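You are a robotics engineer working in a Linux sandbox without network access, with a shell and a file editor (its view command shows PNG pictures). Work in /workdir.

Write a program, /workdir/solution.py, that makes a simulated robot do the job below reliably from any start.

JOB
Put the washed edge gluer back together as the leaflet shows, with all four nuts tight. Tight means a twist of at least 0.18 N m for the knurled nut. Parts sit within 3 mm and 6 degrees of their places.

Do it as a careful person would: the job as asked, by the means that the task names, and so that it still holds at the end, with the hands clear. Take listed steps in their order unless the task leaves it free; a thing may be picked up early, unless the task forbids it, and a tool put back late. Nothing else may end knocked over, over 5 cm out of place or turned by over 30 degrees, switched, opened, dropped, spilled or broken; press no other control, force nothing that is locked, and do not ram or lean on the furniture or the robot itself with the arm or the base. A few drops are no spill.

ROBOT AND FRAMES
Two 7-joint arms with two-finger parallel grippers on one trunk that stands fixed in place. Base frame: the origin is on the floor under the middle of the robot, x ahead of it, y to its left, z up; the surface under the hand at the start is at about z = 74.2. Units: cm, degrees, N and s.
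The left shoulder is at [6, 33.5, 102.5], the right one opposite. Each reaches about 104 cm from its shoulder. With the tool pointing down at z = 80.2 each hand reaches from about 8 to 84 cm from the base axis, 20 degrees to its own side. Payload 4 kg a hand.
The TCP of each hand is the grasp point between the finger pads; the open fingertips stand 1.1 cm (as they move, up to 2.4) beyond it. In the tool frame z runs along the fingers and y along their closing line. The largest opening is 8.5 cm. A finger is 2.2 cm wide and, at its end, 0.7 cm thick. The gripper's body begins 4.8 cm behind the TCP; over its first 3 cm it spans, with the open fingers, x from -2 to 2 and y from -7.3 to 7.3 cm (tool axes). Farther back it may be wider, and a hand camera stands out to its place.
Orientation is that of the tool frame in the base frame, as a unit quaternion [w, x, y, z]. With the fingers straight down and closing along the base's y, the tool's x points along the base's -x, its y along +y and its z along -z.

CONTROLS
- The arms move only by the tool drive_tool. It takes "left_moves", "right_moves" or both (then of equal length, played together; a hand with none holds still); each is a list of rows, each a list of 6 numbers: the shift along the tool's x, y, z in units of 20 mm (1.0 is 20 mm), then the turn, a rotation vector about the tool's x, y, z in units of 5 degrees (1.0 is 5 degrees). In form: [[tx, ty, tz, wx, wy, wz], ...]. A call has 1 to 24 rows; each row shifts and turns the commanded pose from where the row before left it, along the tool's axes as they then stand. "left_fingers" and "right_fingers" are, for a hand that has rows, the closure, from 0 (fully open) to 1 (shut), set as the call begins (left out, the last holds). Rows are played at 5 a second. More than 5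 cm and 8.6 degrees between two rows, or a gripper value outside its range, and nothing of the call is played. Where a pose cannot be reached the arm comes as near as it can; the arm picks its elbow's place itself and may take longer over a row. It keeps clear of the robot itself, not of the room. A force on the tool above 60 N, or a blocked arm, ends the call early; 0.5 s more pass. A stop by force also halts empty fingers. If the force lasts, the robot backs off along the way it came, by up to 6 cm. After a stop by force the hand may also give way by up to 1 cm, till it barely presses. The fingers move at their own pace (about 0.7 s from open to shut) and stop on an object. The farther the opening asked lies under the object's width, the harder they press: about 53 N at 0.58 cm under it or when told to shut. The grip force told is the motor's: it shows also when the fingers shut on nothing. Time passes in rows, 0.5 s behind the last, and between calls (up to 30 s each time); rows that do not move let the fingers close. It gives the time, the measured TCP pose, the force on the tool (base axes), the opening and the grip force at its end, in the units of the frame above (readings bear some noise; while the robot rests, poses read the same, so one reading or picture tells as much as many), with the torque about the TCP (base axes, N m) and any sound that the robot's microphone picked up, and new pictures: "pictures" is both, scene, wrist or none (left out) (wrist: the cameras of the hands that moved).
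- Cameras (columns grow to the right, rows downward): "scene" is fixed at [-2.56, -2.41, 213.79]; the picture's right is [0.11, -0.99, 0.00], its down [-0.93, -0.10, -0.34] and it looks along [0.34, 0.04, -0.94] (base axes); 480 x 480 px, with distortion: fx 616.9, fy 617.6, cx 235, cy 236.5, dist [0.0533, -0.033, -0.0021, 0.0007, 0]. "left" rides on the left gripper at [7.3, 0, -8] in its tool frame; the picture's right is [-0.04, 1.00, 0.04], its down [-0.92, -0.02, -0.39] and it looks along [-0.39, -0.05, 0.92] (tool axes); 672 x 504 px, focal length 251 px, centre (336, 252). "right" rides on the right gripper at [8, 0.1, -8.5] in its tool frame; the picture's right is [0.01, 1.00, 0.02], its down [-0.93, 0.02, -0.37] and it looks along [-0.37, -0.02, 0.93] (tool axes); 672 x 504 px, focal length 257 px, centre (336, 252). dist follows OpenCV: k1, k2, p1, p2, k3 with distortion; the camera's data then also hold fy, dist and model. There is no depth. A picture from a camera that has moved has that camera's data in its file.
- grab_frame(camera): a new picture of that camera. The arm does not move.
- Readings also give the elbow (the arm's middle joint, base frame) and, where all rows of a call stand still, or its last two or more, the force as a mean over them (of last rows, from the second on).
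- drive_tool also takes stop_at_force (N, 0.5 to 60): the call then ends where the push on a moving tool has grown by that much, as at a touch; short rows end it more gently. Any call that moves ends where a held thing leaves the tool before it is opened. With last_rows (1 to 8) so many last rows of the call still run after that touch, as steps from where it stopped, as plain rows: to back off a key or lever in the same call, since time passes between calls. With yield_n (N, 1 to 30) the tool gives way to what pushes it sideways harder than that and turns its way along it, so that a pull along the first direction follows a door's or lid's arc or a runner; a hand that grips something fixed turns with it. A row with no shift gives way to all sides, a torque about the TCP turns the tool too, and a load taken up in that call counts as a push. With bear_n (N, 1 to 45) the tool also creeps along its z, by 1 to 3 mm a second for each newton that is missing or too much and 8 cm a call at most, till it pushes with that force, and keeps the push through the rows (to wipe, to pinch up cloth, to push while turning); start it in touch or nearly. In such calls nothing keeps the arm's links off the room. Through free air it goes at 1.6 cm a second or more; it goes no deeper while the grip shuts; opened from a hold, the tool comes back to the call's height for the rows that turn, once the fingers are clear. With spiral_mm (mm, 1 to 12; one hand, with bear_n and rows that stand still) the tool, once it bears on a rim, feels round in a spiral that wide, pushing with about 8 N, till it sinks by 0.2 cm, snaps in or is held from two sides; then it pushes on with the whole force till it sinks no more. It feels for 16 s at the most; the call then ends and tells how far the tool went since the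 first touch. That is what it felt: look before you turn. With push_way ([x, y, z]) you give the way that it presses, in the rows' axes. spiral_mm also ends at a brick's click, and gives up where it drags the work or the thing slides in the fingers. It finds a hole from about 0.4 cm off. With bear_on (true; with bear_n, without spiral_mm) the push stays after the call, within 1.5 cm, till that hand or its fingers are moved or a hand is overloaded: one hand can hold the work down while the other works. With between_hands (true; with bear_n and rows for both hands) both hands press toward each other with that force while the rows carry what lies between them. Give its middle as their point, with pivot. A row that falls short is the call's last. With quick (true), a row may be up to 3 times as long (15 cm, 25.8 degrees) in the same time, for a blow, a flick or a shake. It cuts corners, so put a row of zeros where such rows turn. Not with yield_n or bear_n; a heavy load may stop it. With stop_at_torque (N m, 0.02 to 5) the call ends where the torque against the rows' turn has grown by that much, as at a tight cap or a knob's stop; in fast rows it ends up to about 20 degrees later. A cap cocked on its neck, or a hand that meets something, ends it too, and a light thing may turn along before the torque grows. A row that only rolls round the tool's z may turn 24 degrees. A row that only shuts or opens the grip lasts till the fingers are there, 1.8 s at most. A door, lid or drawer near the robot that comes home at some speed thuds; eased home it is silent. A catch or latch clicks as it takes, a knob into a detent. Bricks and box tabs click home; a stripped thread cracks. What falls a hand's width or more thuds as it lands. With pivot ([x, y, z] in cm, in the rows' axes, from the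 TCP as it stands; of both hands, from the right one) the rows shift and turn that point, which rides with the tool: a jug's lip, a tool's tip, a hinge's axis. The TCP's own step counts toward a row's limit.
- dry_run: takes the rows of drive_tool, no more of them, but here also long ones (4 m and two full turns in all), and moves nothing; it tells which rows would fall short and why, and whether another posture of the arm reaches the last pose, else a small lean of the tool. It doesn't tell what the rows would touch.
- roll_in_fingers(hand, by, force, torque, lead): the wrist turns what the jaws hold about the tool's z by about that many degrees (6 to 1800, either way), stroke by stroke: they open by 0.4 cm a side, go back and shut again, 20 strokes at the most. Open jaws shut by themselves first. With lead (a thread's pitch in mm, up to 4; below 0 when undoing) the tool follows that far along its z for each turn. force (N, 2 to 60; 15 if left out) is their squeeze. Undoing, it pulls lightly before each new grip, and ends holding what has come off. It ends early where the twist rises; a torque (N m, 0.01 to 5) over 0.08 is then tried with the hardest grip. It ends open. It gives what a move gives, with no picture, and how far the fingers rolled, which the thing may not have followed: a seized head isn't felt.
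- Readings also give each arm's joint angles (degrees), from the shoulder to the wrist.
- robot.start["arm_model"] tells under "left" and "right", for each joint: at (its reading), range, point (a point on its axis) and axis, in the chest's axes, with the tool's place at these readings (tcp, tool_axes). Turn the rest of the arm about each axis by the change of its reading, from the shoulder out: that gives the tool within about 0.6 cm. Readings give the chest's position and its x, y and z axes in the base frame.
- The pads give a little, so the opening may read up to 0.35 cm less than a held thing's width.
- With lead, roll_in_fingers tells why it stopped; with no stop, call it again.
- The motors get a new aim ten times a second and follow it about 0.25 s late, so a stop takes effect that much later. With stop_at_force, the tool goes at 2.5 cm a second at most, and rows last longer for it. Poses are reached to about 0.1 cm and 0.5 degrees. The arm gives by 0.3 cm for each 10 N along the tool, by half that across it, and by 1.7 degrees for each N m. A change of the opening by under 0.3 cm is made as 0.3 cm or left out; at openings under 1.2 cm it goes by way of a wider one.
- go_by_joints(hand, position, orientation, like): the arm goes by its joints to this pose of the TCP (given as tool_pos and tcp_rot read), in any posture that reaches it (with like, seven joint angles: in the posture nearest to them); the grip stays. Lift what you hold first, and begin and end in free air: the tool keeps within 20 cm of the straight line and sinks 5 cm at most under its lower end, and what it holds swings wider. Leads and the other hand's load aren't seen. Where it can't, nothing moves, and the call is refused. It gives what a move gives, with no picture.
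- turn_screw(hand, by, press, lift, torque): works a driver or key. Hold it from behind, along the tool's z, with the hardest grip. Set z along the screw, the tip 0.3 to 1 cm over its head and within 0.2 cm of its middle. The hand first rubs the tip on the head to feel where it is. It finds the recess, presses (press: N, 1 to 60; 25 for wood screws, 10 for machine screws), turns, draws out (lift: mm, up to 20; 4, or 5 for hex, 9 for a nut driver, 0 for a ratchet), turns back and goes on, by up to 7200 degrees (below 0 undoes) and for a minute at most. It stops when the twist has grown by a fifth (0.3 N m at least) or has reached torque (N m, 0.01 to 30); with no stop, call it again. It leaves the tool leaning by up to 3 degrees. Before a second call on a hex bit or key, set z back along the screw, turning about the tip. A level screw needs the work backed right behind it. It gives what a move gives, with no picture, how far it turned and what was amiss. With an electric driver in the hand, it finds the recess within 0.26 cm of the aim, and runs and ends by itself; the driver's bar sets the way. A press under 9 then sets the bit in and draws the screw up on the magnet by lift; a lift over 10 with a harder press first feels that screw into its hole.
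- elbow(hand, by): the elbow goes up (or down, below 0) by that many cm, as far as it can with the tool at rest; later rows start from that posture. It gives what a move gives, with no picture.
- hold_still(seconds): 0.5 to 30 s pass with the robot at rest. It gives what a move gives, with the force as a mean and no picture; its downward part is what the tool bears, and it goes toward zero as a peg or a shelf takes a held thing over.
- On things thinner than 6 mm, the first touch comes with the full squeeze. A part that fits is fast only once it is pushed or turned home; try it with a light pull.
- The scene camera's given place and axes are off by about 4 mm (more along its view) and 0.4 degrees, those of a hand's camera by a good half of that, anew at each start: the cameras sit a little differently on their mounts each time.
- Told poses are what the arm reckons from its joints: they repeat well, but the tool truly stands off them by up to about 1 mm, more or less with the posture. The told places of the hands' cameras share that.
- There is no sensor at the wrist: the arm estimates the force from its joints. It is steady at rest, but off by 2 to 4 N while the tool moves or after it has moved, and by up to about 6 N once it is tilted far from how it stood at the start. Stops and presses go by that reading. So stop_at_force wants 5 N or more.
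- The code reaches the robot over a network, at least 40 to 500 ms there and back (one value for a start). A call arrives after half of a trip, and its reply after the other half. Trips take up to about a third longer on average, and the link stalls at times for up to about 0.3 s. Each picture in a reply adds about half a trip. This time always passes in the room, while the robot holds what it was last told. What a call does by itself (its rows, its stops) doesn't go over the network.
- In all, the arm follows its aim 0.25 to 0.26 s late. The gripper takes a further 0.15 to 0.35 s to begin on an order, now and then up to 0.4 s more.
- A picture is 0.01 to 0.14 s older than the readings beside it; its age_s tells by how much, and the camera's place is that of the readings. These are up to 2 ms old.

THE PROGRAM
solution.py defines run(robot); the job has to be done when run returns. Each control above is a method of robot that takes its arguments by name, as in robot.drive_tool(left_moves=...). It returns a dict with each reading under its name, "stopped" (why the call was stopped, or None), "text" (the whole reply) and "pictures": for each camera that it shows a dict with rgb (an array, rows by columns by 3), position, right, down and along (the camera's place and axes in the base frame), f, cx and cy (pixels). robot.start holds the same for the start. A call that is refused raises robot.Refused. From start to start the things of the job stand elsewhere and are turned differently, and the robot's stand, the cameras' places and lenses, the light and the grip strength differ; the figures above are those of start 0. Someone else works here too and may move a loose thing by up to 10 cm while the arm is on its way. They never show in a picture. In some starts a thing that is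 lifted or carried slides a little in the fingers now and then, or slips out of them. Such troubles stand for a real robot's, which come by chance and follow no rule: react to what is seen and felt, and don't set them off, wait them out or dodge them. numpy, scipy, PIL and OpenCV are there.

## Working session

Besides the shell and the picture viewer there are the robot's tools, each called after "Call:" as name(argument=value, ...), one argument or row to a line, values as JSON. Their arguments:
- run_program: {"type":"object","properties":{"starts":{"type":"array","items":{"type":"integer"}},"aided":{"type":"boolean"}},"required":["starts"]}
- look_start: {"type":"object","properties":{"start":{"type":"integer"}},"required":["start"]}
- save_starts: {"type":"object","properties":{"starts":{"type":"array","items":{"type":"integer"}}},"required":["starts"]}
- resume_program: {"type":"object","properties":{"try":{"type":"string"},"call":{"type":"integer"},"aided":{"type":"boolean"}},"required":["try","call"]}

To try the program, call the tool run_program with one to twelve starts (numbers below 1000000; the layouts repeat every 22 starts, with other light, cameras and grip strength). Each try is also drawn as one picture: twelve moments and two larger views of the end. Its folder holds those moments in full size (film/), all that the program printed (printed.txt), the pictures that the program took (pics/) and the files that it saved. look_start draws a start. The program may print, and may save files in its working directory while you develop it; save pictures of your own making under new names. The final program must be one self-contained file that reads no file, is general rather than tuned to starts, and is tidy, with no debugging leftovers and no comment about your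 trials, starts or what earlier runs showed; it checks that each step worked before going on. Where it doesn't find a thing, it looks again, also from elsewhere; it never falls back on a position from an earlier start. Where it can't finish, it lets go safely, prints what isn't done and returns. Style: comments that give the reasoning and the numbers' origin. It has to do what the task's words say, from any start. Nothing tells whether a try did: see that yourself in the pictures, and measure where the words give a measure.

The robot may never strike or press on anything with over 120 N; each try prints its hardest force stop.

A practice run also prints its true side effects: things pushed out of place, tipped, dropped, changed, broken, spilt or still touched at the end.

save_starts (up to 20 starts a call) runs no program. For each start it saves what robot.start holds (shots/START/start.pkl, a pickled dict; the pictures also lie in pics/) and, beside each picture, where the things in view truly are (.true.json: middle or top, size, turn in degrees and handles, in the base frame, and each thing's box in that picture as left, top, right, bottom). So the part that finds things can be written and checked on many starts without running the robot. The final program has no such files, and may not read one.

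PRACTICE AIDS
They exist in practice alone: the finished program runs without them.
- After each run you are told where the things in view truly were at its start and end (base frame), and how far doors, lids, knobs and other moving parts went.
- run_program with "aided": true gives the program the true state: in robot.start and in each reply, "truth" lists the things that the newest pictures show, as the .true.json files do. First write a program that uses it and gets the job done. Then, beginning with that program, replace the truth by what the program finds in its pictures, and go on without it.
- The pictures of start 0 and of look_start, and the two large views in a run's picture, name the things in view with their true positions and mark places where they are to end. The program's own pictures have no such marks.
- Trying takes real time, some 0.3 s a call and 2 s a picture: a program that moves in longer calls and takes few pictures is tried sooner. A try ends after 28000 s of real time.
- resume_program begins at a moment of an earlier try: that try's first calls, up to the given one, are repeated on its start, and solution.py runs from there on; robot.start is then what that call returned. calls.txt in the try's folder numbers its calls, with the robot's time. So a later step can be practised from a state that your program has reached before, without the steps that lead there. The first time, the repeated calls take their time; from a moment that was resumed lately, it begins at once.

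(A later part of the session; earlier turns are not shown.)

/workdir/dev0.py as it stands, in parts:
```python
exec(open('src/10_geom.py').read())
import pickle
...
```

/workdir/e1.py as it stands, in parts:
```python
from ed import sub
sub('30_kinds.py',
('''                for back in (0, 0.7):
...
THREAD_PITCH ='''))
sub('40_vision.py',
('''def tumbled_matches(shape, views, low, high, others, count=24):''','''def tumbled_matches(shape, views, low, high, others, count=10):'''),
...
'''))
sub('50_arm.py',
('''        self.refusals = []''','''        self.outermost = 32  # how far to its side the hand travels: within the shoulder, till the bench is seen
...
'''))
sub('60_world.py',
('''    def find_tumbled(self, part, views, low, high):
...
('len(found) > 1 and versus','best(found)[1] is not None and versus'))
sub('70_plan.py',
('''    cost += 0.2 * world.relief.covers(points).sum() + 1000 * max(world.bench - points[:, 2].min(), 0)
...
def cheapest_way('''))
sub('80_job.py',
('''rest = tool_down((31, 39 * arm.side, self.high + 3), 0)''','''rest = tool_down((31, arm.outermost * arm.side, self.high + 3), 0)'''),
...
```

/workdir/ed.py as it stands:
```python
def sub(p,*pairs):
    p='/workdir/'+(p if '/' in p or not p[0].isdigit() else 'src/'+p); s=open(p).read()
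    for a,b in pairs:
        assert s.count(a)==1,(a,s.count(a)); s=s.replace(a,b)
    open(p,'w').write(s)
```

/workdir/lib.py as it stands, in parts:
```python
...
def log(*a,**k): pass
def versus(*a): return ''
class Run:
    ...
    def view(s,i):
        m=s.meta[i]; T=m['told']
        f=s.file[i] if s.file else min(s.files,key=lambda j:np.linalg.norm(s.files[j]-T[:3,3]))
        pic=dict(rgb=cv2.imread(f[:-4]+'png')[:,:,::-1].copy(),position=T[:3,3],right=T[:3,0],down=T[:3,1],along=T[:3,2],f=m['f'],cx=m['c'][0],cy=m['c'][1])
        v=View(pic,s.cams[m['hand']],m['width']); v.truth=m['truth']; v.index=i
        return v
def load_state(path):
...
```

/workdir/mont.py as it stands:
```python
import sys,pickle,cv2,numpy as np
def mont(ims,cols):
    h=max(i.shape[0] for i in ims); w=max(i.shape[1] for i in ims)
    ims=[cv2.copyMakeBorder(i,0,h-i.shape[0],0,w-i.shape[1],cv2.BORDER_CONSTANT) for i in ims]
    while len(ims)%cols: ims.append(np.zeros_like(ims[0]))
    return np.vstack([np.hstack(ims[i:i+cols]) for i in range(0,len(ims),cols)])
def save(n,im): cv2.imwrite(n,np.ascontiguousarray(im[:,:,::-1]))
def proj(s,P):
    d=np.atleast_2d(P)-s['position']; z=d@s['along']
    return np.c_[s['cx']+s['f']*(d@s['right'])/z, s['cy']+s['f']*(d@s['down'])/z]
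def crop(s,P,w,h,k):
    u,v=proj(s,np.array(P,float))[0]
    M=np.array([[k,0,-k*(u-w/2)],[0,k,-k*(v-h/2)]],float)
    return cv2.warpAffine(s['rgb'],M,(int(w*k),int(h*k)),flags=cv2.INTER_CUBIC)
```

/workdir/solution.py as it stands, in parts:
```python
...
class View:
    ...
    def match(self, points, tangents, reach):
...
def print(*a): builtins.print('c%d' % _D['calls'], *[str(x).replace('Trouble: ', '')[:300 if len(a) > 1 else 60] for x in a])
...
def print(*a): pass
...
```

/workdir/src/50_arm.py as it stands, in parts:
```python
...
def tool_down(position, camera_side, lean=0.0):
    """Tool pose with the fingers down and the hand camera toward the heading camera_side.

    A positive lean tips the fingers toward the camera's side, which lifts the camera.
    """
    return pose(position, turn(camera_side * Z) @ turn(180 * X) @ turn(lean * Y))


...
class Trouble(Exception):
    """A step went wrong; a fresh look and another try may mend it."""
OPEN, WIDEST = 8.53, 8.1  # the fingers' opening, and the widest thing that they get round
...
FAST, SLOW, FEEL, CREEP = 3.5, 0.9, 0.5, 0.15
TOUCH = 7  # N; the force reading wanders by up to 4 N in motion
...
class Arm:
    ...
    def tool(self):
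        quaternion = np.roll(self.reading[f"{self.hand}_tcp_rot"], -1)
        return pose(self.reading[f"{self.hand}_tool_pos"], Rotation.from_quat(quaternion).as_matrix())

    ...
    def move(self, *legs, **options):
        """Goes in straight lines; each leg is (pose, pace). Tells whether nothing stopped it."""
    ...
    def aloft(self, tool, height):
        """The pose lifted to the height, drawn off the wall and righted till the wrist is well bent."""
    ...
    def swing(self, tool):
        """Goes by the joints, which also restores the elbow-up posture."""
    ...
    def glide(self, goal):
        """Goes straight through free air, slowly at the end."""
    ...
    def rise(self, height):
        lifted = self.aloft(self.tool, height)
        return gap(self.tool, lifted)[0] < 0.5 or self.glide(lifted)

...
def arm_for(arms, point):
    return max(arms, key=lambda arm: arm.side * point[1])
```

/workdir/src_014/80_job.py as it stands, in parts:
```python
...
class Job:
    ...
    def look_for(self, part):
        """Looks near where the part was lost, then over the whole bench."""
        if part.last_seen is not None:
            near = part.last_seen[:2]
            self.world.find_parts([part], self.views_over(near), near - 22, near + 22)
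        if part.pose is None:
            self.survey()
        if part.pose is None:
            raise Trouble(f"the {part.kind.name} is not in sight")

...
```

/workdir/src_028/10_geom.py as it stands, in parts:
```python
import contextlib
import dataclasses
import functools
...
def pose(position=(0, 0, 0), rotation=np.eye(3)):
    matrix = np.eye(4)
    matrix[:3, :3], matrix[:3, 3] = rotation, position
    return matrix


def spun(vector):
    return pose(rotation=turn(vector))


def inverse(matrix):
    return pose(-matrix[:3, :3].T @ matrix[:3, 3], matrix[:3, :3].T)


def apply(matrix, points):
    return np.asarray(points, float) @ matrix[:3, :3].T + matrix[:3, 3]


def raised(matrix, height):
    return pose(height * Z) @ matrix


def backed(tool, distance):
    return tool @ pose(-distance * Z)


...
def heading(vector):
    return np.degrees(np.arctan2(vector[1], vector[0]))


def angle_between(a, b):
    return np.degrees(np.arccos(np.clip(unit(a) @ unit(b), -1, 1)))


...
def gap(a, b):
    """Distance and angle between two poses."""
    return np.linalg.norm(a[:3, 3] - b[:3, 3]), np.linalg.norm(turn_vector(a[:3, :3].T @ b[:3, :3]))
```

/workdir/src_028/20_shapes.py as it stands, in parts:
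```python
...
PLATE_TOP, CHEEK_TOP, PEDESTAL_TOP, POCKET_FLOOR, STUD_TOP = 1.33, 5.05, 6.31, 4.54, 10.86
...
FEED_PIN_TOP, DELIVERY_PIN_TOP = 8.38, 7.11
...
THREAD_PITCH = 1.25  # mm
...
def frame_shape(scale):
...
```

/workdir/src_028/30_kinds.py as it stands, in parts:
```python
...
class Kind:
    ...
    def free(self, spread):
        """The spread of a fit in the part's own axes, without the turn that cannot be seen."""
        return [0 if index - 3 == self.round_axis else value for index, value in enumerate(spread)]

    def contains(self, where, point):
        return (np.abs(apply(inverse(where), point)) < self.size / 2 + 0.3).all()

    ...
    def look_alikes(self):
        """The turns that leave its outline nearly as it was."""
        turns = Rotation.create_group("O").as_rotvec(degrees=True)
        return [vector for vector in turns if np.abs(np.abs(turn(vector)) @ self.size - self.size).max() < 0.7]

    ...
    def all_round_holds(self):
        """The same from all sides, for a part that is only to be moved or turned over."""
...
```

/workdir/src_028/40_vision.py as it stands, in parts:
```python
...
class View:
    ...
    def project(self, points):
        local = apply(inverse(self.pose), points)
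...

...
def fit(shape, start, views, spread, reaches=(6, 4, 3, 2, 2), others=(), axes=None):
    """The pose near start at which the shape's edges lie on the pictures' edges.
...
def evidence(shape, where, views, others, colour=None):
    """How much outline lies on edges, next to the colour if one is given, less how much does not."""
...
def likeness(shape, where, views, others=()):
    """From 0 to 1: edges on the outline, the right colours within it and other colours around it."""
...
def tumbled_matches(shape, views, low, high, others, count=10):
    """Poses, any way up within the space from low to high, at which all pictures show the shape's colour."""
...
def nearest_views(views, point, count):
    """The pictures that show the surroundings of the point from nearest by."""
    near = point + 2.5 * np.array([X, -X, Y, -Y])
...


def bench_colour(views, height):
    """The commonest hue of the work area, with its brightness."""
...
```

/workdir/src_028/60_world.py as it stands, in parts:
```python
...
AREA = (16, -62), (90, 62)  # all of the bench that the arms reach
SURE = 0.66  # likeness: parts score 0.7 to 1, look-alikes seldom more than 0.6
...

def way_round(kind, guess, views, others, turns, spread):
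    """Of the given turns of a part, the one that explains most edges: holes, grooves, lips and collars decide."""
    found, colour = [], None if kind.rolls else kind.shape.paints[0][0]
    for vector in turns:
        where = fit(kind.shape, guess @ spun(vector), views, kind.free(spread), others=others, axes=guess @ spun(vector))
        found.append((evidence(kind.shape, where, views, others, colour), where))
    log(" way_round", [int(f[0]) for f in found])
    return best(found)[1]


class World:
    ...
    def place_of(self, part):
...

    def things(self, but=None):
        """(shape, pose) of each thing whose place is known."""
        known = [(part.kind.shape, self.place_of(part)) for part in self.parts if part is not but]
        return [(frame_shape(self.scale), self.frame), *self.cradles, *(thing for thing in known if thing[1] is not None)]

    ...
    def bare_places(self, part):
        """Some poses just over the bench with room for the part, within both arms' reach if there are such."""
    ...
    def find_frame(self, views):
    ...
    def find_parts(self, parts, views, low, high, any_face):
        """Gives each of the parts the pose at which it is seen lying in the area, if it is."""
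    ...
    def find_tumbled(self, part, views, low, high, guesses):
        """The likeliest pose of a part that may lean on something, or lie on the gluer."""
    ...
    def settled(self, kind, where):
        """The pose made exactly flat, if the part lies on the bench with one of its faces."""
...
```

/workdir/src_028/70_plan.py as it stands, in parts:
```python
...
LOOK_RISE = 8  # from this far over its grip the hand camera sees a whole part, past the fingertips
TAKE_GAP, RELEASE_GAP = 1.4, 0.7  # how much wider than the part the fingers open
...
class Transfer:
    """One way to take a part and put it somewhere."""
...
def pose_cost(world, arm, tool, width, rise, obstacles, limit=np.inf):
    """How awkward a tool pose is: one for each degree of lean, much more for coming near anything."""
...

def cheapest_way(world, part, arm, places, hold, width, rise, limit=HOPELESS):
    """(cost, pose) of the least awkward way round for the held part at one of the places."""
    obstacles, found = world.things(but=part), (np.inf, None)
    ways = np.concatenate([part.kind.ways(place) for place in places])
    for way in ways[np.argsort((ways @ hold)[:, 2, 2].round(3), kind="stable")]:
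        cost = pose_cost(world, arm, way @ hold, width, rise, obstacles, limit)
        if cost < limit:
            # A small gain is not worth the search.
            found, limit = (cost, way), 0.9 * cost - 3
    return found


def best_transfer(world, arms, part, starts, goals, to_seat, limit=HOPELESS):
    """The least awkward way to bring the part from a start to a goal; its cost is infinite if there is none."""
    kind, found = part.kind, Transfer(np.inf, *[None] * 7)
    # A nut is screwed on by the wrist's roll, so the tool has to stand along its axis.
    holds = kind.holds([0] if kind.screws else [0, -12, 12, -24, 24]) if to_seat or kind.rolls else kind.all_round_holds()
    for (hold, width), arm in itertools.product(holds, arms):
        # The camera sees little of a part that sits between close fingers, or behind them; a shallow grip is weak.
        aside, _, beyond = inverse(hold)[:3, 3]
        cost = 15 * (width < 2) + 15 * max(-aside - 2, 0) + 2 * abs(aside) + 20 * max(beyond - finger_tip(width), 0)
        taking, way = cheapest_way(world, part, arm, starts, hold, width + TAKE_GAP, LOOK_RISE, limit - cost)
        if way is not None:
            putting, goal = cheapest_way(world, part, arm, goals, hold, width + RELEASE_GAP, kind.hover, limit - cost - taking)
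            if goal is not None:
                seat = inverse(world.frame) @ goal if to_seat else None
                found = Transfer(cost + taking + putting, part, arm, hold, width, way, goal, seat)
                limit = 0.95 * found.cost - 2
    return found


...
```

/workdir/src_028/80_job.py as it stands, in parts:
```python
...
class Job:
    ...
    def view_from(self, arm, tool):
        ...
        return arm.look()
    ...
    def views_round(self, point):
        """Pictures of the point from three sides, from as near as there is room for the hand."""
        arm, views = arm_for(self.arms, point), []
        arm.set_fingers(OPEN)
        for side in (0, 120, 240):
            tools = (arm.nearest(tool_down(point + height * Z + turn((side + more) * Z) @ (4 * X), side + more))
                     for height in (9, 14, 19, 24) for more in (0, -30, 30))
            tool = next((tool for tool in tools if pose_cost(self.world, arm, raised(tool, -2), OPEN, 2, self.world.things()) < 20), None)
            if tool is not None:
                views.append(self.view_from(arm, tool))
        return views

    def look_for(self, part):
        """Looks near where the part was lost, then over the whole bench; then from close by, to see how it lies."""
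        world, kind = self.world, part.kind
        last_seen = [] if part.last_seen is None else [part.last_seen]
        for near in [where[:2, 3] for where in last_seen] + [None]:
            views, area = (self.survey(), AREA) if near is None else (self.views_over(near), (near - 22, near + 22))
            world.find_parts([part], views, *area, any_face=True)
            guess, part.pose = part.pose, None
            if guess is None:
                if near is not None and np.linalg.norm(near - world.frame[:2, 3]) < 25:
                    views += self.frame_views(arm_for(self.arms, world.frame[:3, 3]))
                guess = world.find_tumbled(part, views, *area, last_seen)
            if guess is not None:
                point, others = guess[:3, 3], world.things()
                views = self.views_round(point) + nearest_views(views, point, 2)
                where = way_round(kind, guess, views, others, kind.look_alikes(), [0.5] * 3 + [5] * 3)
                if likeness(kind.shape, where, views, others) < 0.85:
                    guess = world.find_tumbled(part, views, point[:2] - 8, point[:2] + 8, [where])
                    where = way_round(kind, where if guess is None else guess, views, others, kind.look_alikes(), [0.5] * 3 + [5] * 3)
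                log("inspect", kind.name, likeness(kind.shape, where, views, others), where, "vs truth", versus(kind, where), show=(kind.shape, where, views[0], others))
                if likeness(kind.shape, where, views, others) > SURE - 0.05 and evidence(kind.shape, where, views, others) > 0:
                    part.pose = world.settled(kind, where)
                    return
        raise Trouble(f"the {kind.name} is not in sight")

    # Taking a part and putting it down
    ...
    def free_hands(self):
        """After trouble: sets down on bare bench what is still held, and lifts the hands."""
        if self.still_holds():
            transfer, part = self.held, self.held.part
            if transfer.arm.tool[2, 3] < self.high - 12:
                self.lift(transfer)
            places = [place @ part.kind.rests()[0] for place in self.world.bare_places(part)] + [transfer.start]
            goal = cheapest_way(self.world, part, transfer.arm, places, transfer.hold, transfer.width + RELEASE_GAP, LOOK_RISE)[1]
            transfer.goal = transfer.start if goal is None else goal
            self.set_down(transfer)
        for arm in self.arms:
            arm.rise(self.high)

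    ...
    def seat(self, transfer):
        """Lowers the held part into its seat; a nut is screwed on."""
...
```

View /workdir/v/c.png

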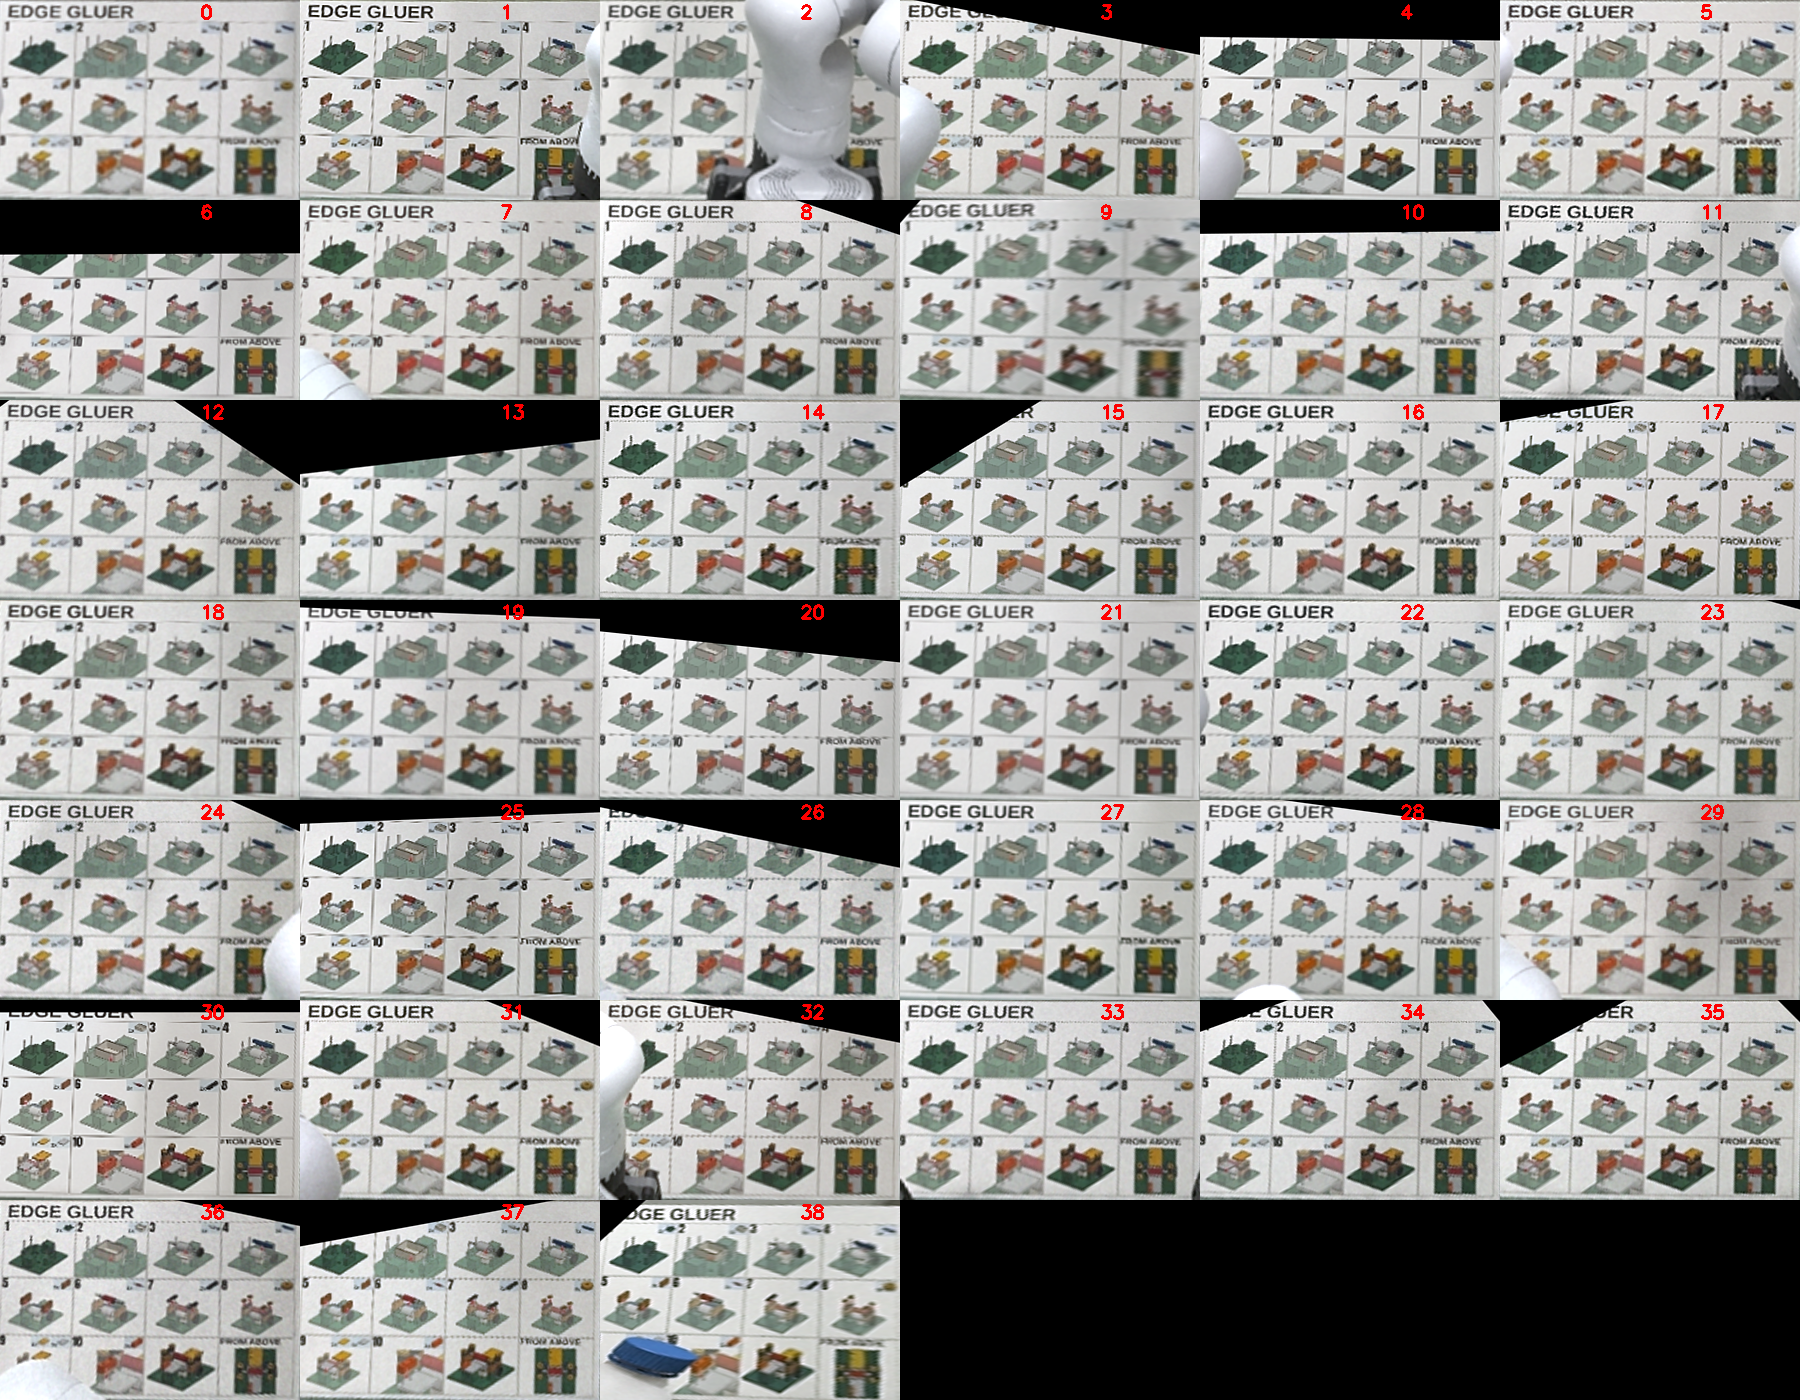

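```bash
cd /workdir; cat > final.py <<'E'
"""final.py : the clean build of solution.py"""
import glob,re,dis,builtins,types,ast,sys
s=''.join(open(f).read() for f in sorted(glob.glob('/workdir/src/*.py')))
s=''.join(l for l in s.splitlines(True) if not re.match(r'\s*(log|checkpoint)\(',l)).rstrip()+'\n'
g={'__name__':'builtins'}; c=compile(s,'solution.py','exec'); exec(c,g); bad=set()
def walk(c):
    for i in dis.get_instructions(c):
        if i.opname=='LOAD_GLOBAL' and i.argval not in g and not hasattr(builtins,i.argval): bad.add(i.argval)
    for k in c.co_consts:
        if isinstance(k,types.CodeType): walk(k)
walk(c)
t=ast.parse(s); names=[n.name for n in ast.walk(t) if isinstance(n,(ast.FunctionDef,ast.ClassDef))]+[n.id for n in ast.walk(t) if isinstance(n,ast.Name) and n.id.isupper()]
loads={n.id for n in ast.walk(t) if isinstance(n,ast.Name) and isinstance(n.ctx,ast.Load)}|{n.attr for n in ast.walk(t) if isinstance(n,ast.Attribute) and isinstance(n.ctx,ast.Load)}
print('undefined',bad,'unused',{n for n in names if n not in loads and n not in('run','__init__')},{n.attr for n in ast.walk(t) if isinstance(n,ast.Attribute) and n.attr not in loads})
for f in ast.walk(t):
    if isinstance(f,ast.FunctionDef):
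        st={n.id for n in ast.walk(f) if isinstance(n,ast.Name) and isinstance(n.ctx,ast.Store)}|{a.arg for a in f.args.args}; ld={n.id for n in ast.walk(f) if isinstance(n,ast.Name) and isinstance(n.ctx,ast.Load)}
        if st-ld-{'_','self'}: print('unused in',f.name,st-ld-{'_','self'})
for i,l in enumerate(s.splitlines()):
    if len(l)>120: print('long',i+1,l)
if not sys.argv[1:]: open('/workdir/solution.py','w').write(s); print('written',len(s.splitlines()),'lines')
E
python final.py check
```

```text
undefined set() unused set() set()
long 456              feed, [(0, -6.2, PEDESTAL_TOP + 0.4)], [(0, (0, y, -0.24)) for y in (-0.8, -2.5)], FEED_PIN_TOP - PEDESTAL_TOP),
long 529         slope = sum(way * cv2.Sobel(self.channels, -1, *order, scale=1 / 8) for way, order in ((1, (1, 0)), (1j, (0, 1))))
long 640         pixels, ahead = (view.project(apply(axes, apply(inverse(axes) @ start, these[chosen]) @ turns + motions[:, None, :3]))
long 804     tones = np.vstack([view.tones[index][shown] for view in views for index, shown in [view.pixels(points)]], dtype=float)
long 1026         arrived = self.rise(height) and self.swing(self.aloft(goal, height)) and (goal[2, 3] > height + 1 or self.glide(goal))
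long 1076         where = fit(kind.shape, guess @ spun(vector), views, kind.free(spread), others=others, axes=guess @ spun(vector))
long 1094         return [(frame_shape(self.scale), self.frame), *self.cradles, *(thing for thing in known if thing[1] is not None)]
long 1101         return [self.frame @ pose(seat) for seat in kind.seats if all(np.linalg.norm(seat - other) > 1 for other in taken)]
long 1157             inside = any(other.kind.contains(other.pose, where[:3, 3]) for other in self.parts if other.pose is not None)
long 1164         for guess in guesses + tumbled_matches(shape, views, np.r_[low, self.bench], np.r_[high, self.bench + 13], others):
long 1273     holds = kind.holds([0] if kind.screws else [0, -12, 12, -24, 24]) if to_seat or kind.rolls else kind.all_round_holds()
long 1280             putting, goal = cheapest_way(world, part, arm, goals, hold, width + RELEASE_GAP, kind.hover, limit - cost - taking)
long 1356                 views.append(self.view_from(arm, tool_down((x + shift, arm.side * (y - abs(shift)), self.high + 3), 0, lean)))
long 1408             tool = next((tool for tool in tools if pose_cost(self.world, arm, raised(tool, -2), OPEN, 2, self.world.things()) < 20), None)
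long 1431                     where = way_round(kind, where if guess is None else guess, views, others, kind.look_alikes(), [0.5] * 3 + [5] * 3)
long 1432                 if likeness(kind.shape, where, views, others) > SURE - 0.05 and evidence(kind.shape, where, views, others) > 0:
long 1443         views, others = [self.view_from(arm, backed(transfer.start @ transfer.hold, LOOK_RISE))], self.world.things(but=part)
long 1447         if transfer.seat is None and angle_between((where @ transfer.hold)[:3, 2], -Z) > 30 and gap(where, transfer.start)[0] < 0.5:
long 1451         if transfer.seat is not None and len(kind.symmetries) == 1 and gap(where, way_round(kind, where, views, others, [0 * Z, 180 * Z], [0.2, 0.2, 0, 0, 0, 1]))[1] > 90:
long 1521             goal = cheapest_way(self.world, part, transfer.arm, places, transfer.hold, transfer.width + RELEASE_GAP, LOOK_RISE)[1]
long 1530         """The tool's pose that seats the held part. Part and frame are measured in one picture, so its errors cancel."""
long 1551             if arm.move((raised(home, kind.hover - 0.5), FEEL), (raised(home, kind.entry + 0.8), FEEL), stop_at_force=TOUCH):
long 1572             arm.reading = self.robot.roll_in_fingers(hand=arm.hand, by=90 if snug else 540, torque=0.38 if snug else 0.25,
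long 1584             arm.move((tool_down(home[:3, 3] + (0.05 if snug else 0.15) * Z, heading(arm.tool[:3, 0])), CREEP), stop_at_force=TOUCH)
```

```bash
cd /workdir && python - <<'E'
from ed import sub
sub('10_geom.py',('import contextlib\n','''"""Puts the edge gluer together in the leaflet's order and tightens its four nuts.

The hand cameras survey the bench. Colours give rough places, and models of the parts' edges give
exact poses. Each part is looked at again just before it is gripped, measured in the fingers
against the frame, lowered by feel, and checked in its seat. A part that was moved or has slipped
out is looked for anew and, if it has fallen over, stood upright first.
"""
import contextlib
'''))
sub('30_kinds.py',('''for y in (-0.8, -2.5)], FEED_PIN_TOP - PEDESTAL_TOP),''','''for y in (-0.8, -2.5)],
             FEED_PIN_TOP - PEDESTAL_TOP),'''))
sub('40_vision.py',('''        slope = sum(way * cv2.Sobel(self.channels, -1, *order, scale=1 / 8) for way, order in ((1, (1, 0)), (1j, (0, 1))))
''','''        slope = (cv2.Sobel(self.channels, -1, 1, 0) + 1j * cv2.Sobel(self.channels, -1, 0, 1)) / 8
'''),('''        pixels, ahead = (view.project(apply(axes, apply(inverse(axes) @ start, these[chosen]) @ turns + motions[:, None, :3]))
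                         for these in (points, points + 0.01 * tangents))
''','''        local = apply(inverse(axes) @ start, [points[chosen], (points + 0.01 * tangents)[chosen]])
        pixels, ahead = (view.project(apply(axes, these @ turns + motions[:, None, :3])) for these in local)
'''),('''    tones = np.vstack([view.tones[index][shown] for view in views for index, shown in [view.pixels(points)]], dtype=float)
''','''    tones = [view.tones[index][shown] for view in views for index, shown in [view.pixels(points)]]
    tones = np.vstack(tones).astype(float)
'''))
sub('50_arm.py',('''        arrived = self.rise(height) and self.swing(self.aloft(goal, height)) and (goal[2, 3] > height + 1 or self.glide(goal))
''','''        across = self.rise(height) and self.swing(self.aloft(goal, height))
        arrived = across and (goal[2, 3] > height + 1 or self.glide(goal))
'''))
sub('60_world.py',('''        where = fit(kind.shape, guess @ spun(vector), views, kind.free(spread), others=others, axes=guess @ spun(vector))
''','''        start = guess @ spun(vector)
        where = fit(kind.shape, start, views, kind.free(spread), others=others, axes=start)
'''),('''        return [(frame_shape(self.scale), self.frame), *self.cradles, *(thing for thing in known if thing[1] is not None)]
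''','''        known = [(shape, where) for shape, where in parts if where is not None]
        return [(frame_shape(self.scale), self.frame), *self.cradles, *known]
'''),('''        known = [(part.kind.shape, self.place_of(part))''','''        parts = [(part.kind.shape, self.place_of(part))'''),
('''        return [self.frame @ pose(seat) for seat in kind.seats if all(np.linalg.norm(seat - other) > 1 for other in taken)]
''','''        free = [seat for seat in kind.seats if all(np.linalg.norm(seat - other) > 1 for other in taken)]
        return [self.frame @ pose(seat) for seat in free]
'''),('''            inside = any(other.kind.contains(other.pose, where[:3, 3]) for other in self.parts if other.pose is not None)
            if part and score > SURE and not inside:
''','''            placed = [other for other in self.parts if other.pose is not None]
            if part and score > SURE and not any(other.kind.contains(other.pose, where[:3, 3]) for other in placed):
'''),('''        for guess in guesses + tumbled_matches(shape, views, np.r_[low, self.bench], np.r_[high, self.bench + 13], others):
''','''        space = np.r_[low, self.bench], np.r_[high, self.bench + 13]
        for guess in guesses + tumbled_matches(shape, views, *space, others):
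'''),('def way_round(kind, guess, views, others, turns, spread):','def way_round(kind, guess, views, others, turns, spread=(0.5, 0.5, 0.5, 5, 5, 5)):'))
sub('70_plan.py',('''    holds = kind.holds([0] if kind.screws else [0, -12, 12, -24, 24]) if to_seat or kind.rolls else kind.all_round_holds()
''','''    leans = [0] if kind.screws else [0, -12, 12, -24, 24]
    holds = kind.holds(leans) if to_seat or kind.rolls else kind.all_round_holds()
'''),('''            putting, goal = cheapest_way(world, part, arm, goals, hold, width + RELEASE_GAP, kind.hover, limit - cost - taking)
''','''            cost += taking
            putting, goal = cheapest_way(world, part, arm, goals, hold, width + RELEASE_GAP, kind.hover, limit - cost)
'''),('Transfer(cost + taking + putting,','Transfer(cost + putting,'))
sub('80_job.py',('''                views.append(self.view_from(arm, tool_down((x + shift, arm.side * (y - abs(shift)), self.high + 3), 0, lean)))
''','''                place = x + shift, arm.side * (y - abs(shift)), self.high + 3
                views.append(self.view_from(arm, tool_down(place, 0, lean)))
'''),('''        arm, views = arm_for(self.arms, point), []
''','''        arm, things, views = arm_for(self.arms, point), self.world.things(), []
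'''),('''            tool = next((tool for tool in tools if pose_cost(self.world, arm, raised(tool, -2), OPEN, 2, self.world.things()) < 20), None)
            if tool is not None:
                views.append(self.view_from(arm, tool))
''','''            roomy = (tool for tool in tools if pose_cost(self.world, arm, raised(tool, -2), OPEN, 2, things) < 20)
            views += [self.view_from(arm, tool) for tool in itertools.islice(roomy, 1)]
'''),('''            if guess is not None:
                point, others = guess[:3, 3], world.things()
                views = self.views_round(point) + nearest_views(views, point, 2)
                where = way_round(kind, guess, views, others, kind.look_alikes(), [0.5] * 3 + [5] * 3)
                if likeness(kind.shape, where, views, others) < 0.85:
                    guess = world.find_tumbled(part, views, point[:2] - 8, point[:2] + 8, [where])
                    where = way_round(kind, where if guess is None else guess, views, others, kind.look_alikes(), [0.5] * 3 + [5] * 3)
                log("inspect", kind.name, likeness(kind.shape, where, views, others), where, "vs truth", versus(kind, where), show=(kind.shape, where, views[0], others))
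                if likeness(kind.shape, where, views, others) > SURE - 0.05 and evidence(kind.shape, where, views, others) > 0:
                    part.pose = world.settled(kind, where)
                    return
        raise Trouble(f"the {kind.name} is not in sight")
''','''            part.pose = None if guess is None else self.inspect(part, guess, views)
            if part.pose is not None:
                return
        raise Trouble(f"the {part.kind.name} is not in sight")

    def inspect(self, part, guess, views):
        """Looks from close by to see how the part lies. Gives its pose, or None if it is something else."""
        world, kind, point = self.world, part.kind, guess[:3, 3]
        views, others = self.views_round(point) + nearest_views(views, point, 2), world.things()
        where = way_round(kind, guess, views, others, kind.look_alikes())
        if likeness(kind.shape, where, views, others) < 0.85:
            guess = world.find_tumbled(part, views, point[:2] - 8, point[:2] + 8, [where])
            where = way_round(kind, where if guess is None else guess, views, others, kind.look_alikes())
        log("inspect", kind.name, likeness(kind.shape, where, views, others), where, "vs truth", versus(kind, where), show=(kind.shape, where, views[0], others))
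        if likeness(kind.shape, where, views, others) > SURE - 0.05 and evidence(kind.shape, where, views, others) > 0:
            return world.settled(kind, where)
        return None
'''),('''        """Looks near where the part was lost, then over the whole bench; then from close by, to see how it lies."""
        world, kind = self.world, part.kind
        last_seen = [] if''','''        """Looks near where the part was lost, then over the whole bench."""
        world, last_seen = self.world, [] if'''),
('''        views, others = [self.view_from(arm, backed(transfer.start @ transfer.hold, LOOK_RISE))], self.world.things(but=part)
''','''        views = [self.view_from(arm, backed(transfer.start @ transfer.hold, LOOK_RISE))]
        others = self.world.things(but=part)
'''),('''        if transfer.seat is None and angle_between((where @ transfer.hold)[:3, 2], -Z) > 30 and gap(where, transfer.start)[0] < 0.5:
''','''        slanting = transfer.seat is None and angle_between((where @ transfer.hold)[:3, 2], -Z) > 30
        if slanting and gap(where, transfer.start)[0] < 0.5:
'''),('''        if transfer.seat is not None and len(kind.symmetries) == 1 and gap(where, way_round(kind, where, views, others, [0 * Z, 180 * Z], [0.2, 0.2, 0, 0, 0, 1]))[1] > 90:
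            raise Trouble(f"the {kind.name} lies the other way round")
''','''        if transfer.seat is not None and len(kind.symmetries) == 1:
            if gap(where, way_round(kind, where, views, others, [0 * Z, 180 * Z], [0.2, 0.2, 0, 0, 0, 1]))[1] > 90:
                raise Trouble(f"the {kind.name} lies the other way round")
'''),('''        """The tool's pose that seats the held part. Part and frame are measured in one picture, so its errors cancel."""
''','''        """The tool's pose that seats the held part. One picture gives both part and frame, so its errors cancel."""
'''),('''            if arm.move((raised(home, kind.hover - 0.5), FEEL), (raised(home, kind.entry + 0.8), FEEL), stop_at_force=TOUCH):
''','''            if arm.move((raised(home, kind.hover - 0.5), FEEL), (raised(home, kind.entry + 0.8), FEEL),
                        stop_at_force=TOUCH):
'''),('''            arm.reading = self.robot.roll_in_fingers(hand=arm.hand, by=90 if snug else 540, torque=0.38 if snug else 0.25,
                                                     lead=THREAD_PITCH * self.world.scale)
''','''            arm.reading = self.robot.roll_in_fingers(hand=arm.hand, lead=THREAD_PITCH * self.world.scale,
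                                                     by=90 if snug else 540, torque=0.38 if snug else 0.25)
'''),('''            arm.move((tool_down(home[:3, 3] + (0.05 if snug else 0.15) * Z, heading(arm.tool[:3, 0])), CREEP), stop_at_force=TOUCH)
''','''            on_axis = tool_down(home[:3, 3] + (0.05 if snug else 0.15) * Z, heading(arm.tool[:3, 0]))
            arm.move((on_axis, CREEP), stop_at_force=TOUCH)
'''))
E
python final.py && time python t19.py
```

```text
undefined set() unused set() set()
long 1544             goal = cheapest_way(self.world, part, transfer.arm, places, transfer.hold, transfer.width + RELEASE_GAP, LOOK_RISE)[1]
written 1693 lines
0 [48, 62] l3/16 l9/17 r67/16 r5/16 r4/16 l31/16 r49/26 r35/26 l5/15 r0/15 r0/15 l36D/16 r27/15 r3/15 r5/15
1 [53, 62] r9/16 l9/17 l55/16 l48/26 r3/16 l0/16 r6/15 r4/15 r1/15 r0/15 l0/15 r5/15 l2/15 r32/15 l4/15
2 [51, 62] l4/16 l13/18 l101/16 l6/16 r2/16 l20/16 r6/26 r5/15 l0/16 r1/16 r34/26 l9/16 r27/21 l8/15 r7/15
3 [52, 62] l5/16 l16/25 r65/16 r2/16 l6/16 l20/16 l5/14 l62/26 r2/15 r0/15 l59D/26 r2/15 r7/15 l2/15 r7/15
4 [53, 62] l4/16 l13/18 l50/16 r44/19 r27/26 l1/16 r6/15 r4/15 r0/16 l3/16 r0/16 r1/16 r9/15 r1/15 r5/15
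5 [46, 62] r4/16 l14/16 l74/16 r4/16 r38/26 l1/15 l49/26 r5/14 l0/15 l2/15 r0/15 l9/15 r2D/14 r2/15 r7/15
6 [58, 62] r9/16 r14/17 l125/26 r4/16 r3/16 l18/17 r6/26 r3/15 r0/16 r8/16 r4/16 r0/16 r19/15 r1/15 r31/15
7 [46, 62] l4/16 l18/26 r61/16 r4/16 r31/16 l13/17 r4/15 ? l2/15 r22/15 r44D/26 r1D/16 l3/15 r2/15 r3/15
8 [50, 62] l5/15 l10/16 l80/16 r68/17 r3/15 l2/15 r4/14 l14/14 r0/15 l0/15 r0/15 r9/15 r13/15 r2/15 l77/26
9 [50, 62] l4/16 l15/18 r57/16 r4/16 r4/16 l14/17 r4/15 l11/15 r39D/16 l23/15 r0/15 r0/15 r3/15 l8/15 r11/15
10 [55, 62] r4/16 l11/17 l59/16 r10/16 r5/16 l1/16 r6/15 r4/15 r21/15 r6/15 r20/15 r4/15 r3/18 r3/15 r11/15
11 [50, 62] r13/16 ? r54/17 l37/19 r5/16 l1/25 r12/15 r29/15 r0/16 r26/26 l7/16 r1/16 r1/15 r6/15 r9/16
12 [48, 62] l6/16 l16/18 l52/17 r2/16 r6/16 l6/26 r3/15 l4/15 l0/16 l1/16 r3/16 r0/16 r1/15 r7/15 r8/16
13 [53, 62] l6/15 l9/16 r75/16 r6/15 r5/15 l30/15 r5/14 r34/15 r0/15 r1/15 l0/15 r36D/15 r2/15 r1/15 r7/15
14 [53, 62] l10/15 l13/16 r83/16 r4/15 r5/15 l6/15 l6/14 r4/14 r0/15 r46/26 r0/15 r14/15 r49/26 r4/15 r6/15
15 [46, 62] r11/15 l25/16 r64D/26 l4/16 r6/16 l1/15 l6/14 r5/14 r0/15 r0/15 r19/15 r8D/15 l14/26 l3/15 l8/26
16 [57, 62] l4/16 l13/18 r74/16 l3/16 r2/16 l17/15 r4/14 r7/14 l6/15 r22/15 r2/15 r7/15 r1/15 r2/15 l6/15
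17 [56, 62] l5/16 l14/26 r49/16 r2/16 r30/16 l3/26 r3/15 r8/15 l8/16 l0/16 r1/16 r0/25 r28/15 r4/15 r3/15
18 [51, 62] l9/16 l14/17 r111/26 r6/16 r13/16 l3/25 l4/15 r6/15 l0/15 r0/15 r7/15 r4D/15 r63/15 r2/15 r6/15
19 [42, 62] l17/16 l8/26 r65/16 r7/16 l6/16 l3/16 l5/15 l21/15 r2/15 l0/15 r5/15 r31D/26 l1/15 l7/15 l9/15
20 [44, 62] l6/15 l11/16 r81/22 r3/16 r8/16 l1/15 r4/14 l11/14 l0/15 r0/15 r1/21 l38/15 l4/15 l4/15 r8/15
21 [47, 62] l34/16 l10/17 l57/16 r23/16 r6/25 l7/16 r4/15 l7/15 r6/15 l3/15 r0/26 r9/15 l6/15 r13/15 r5/15
real	1m20.836s
user	2m33.029s
sys	0m0.787s
```

```bash
cd /workdir && python - <<'E'
from ed import sub
sub('80_job.py',('''            transfer, part = self.held, self.held.part
            if transfer.arm.tool[2, 3] < self.high - 12:
''','''            world, transfer, arm, part = self.world, self.held, self.held.arm, self.held.part
            if arm.tool[2, 3] < self.high - 12:
'''),('for place in self.world.bare_places(part)] + [transfer.start]','for place in world.bare_places(part)] + [transfer.start]'),
('cheapest_way(self.world, part, transfer.arm, places,','cheapest_way(world, part, arm, places,'))
E
python final.py && cat > q.py <<'E'
from lib import *
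# smoke test of the edited vision code on stored pictures
R=Run('028_start9'); w,arms=load_state('v/st9.pkl'); V=[R.view(k) for k in R.meta if k<=43]
print(bench_colour(V[:6],74)); old=[p.pose for p in w.parts]
for p in w.parts: p.pose=None
w.find_frame(V[:12]); w.cradles=[]; w.find_parts(w.parts,V,*AREA,False); print(sum(p.pose is not None for p in w.parts))
p=w.parts[2]; g=w.find_tumbled(p,V,p.pose[:2,3]-8,p.pose[:2,3]+8,[]); print(gap(way_round(p.kind,g,nearest_views(V,g[:3,3],4),w.things(but=p),p.kind.look_alikes()),p.pose))
E
python q.py
```

```text
undefined set() unused set() set()
written 1693 lines
[-0.13256836 -0.11956787  4.9453125 ]
15
(np.float64(0.008523331448827852), np.float64(0.9922940797693987))
```

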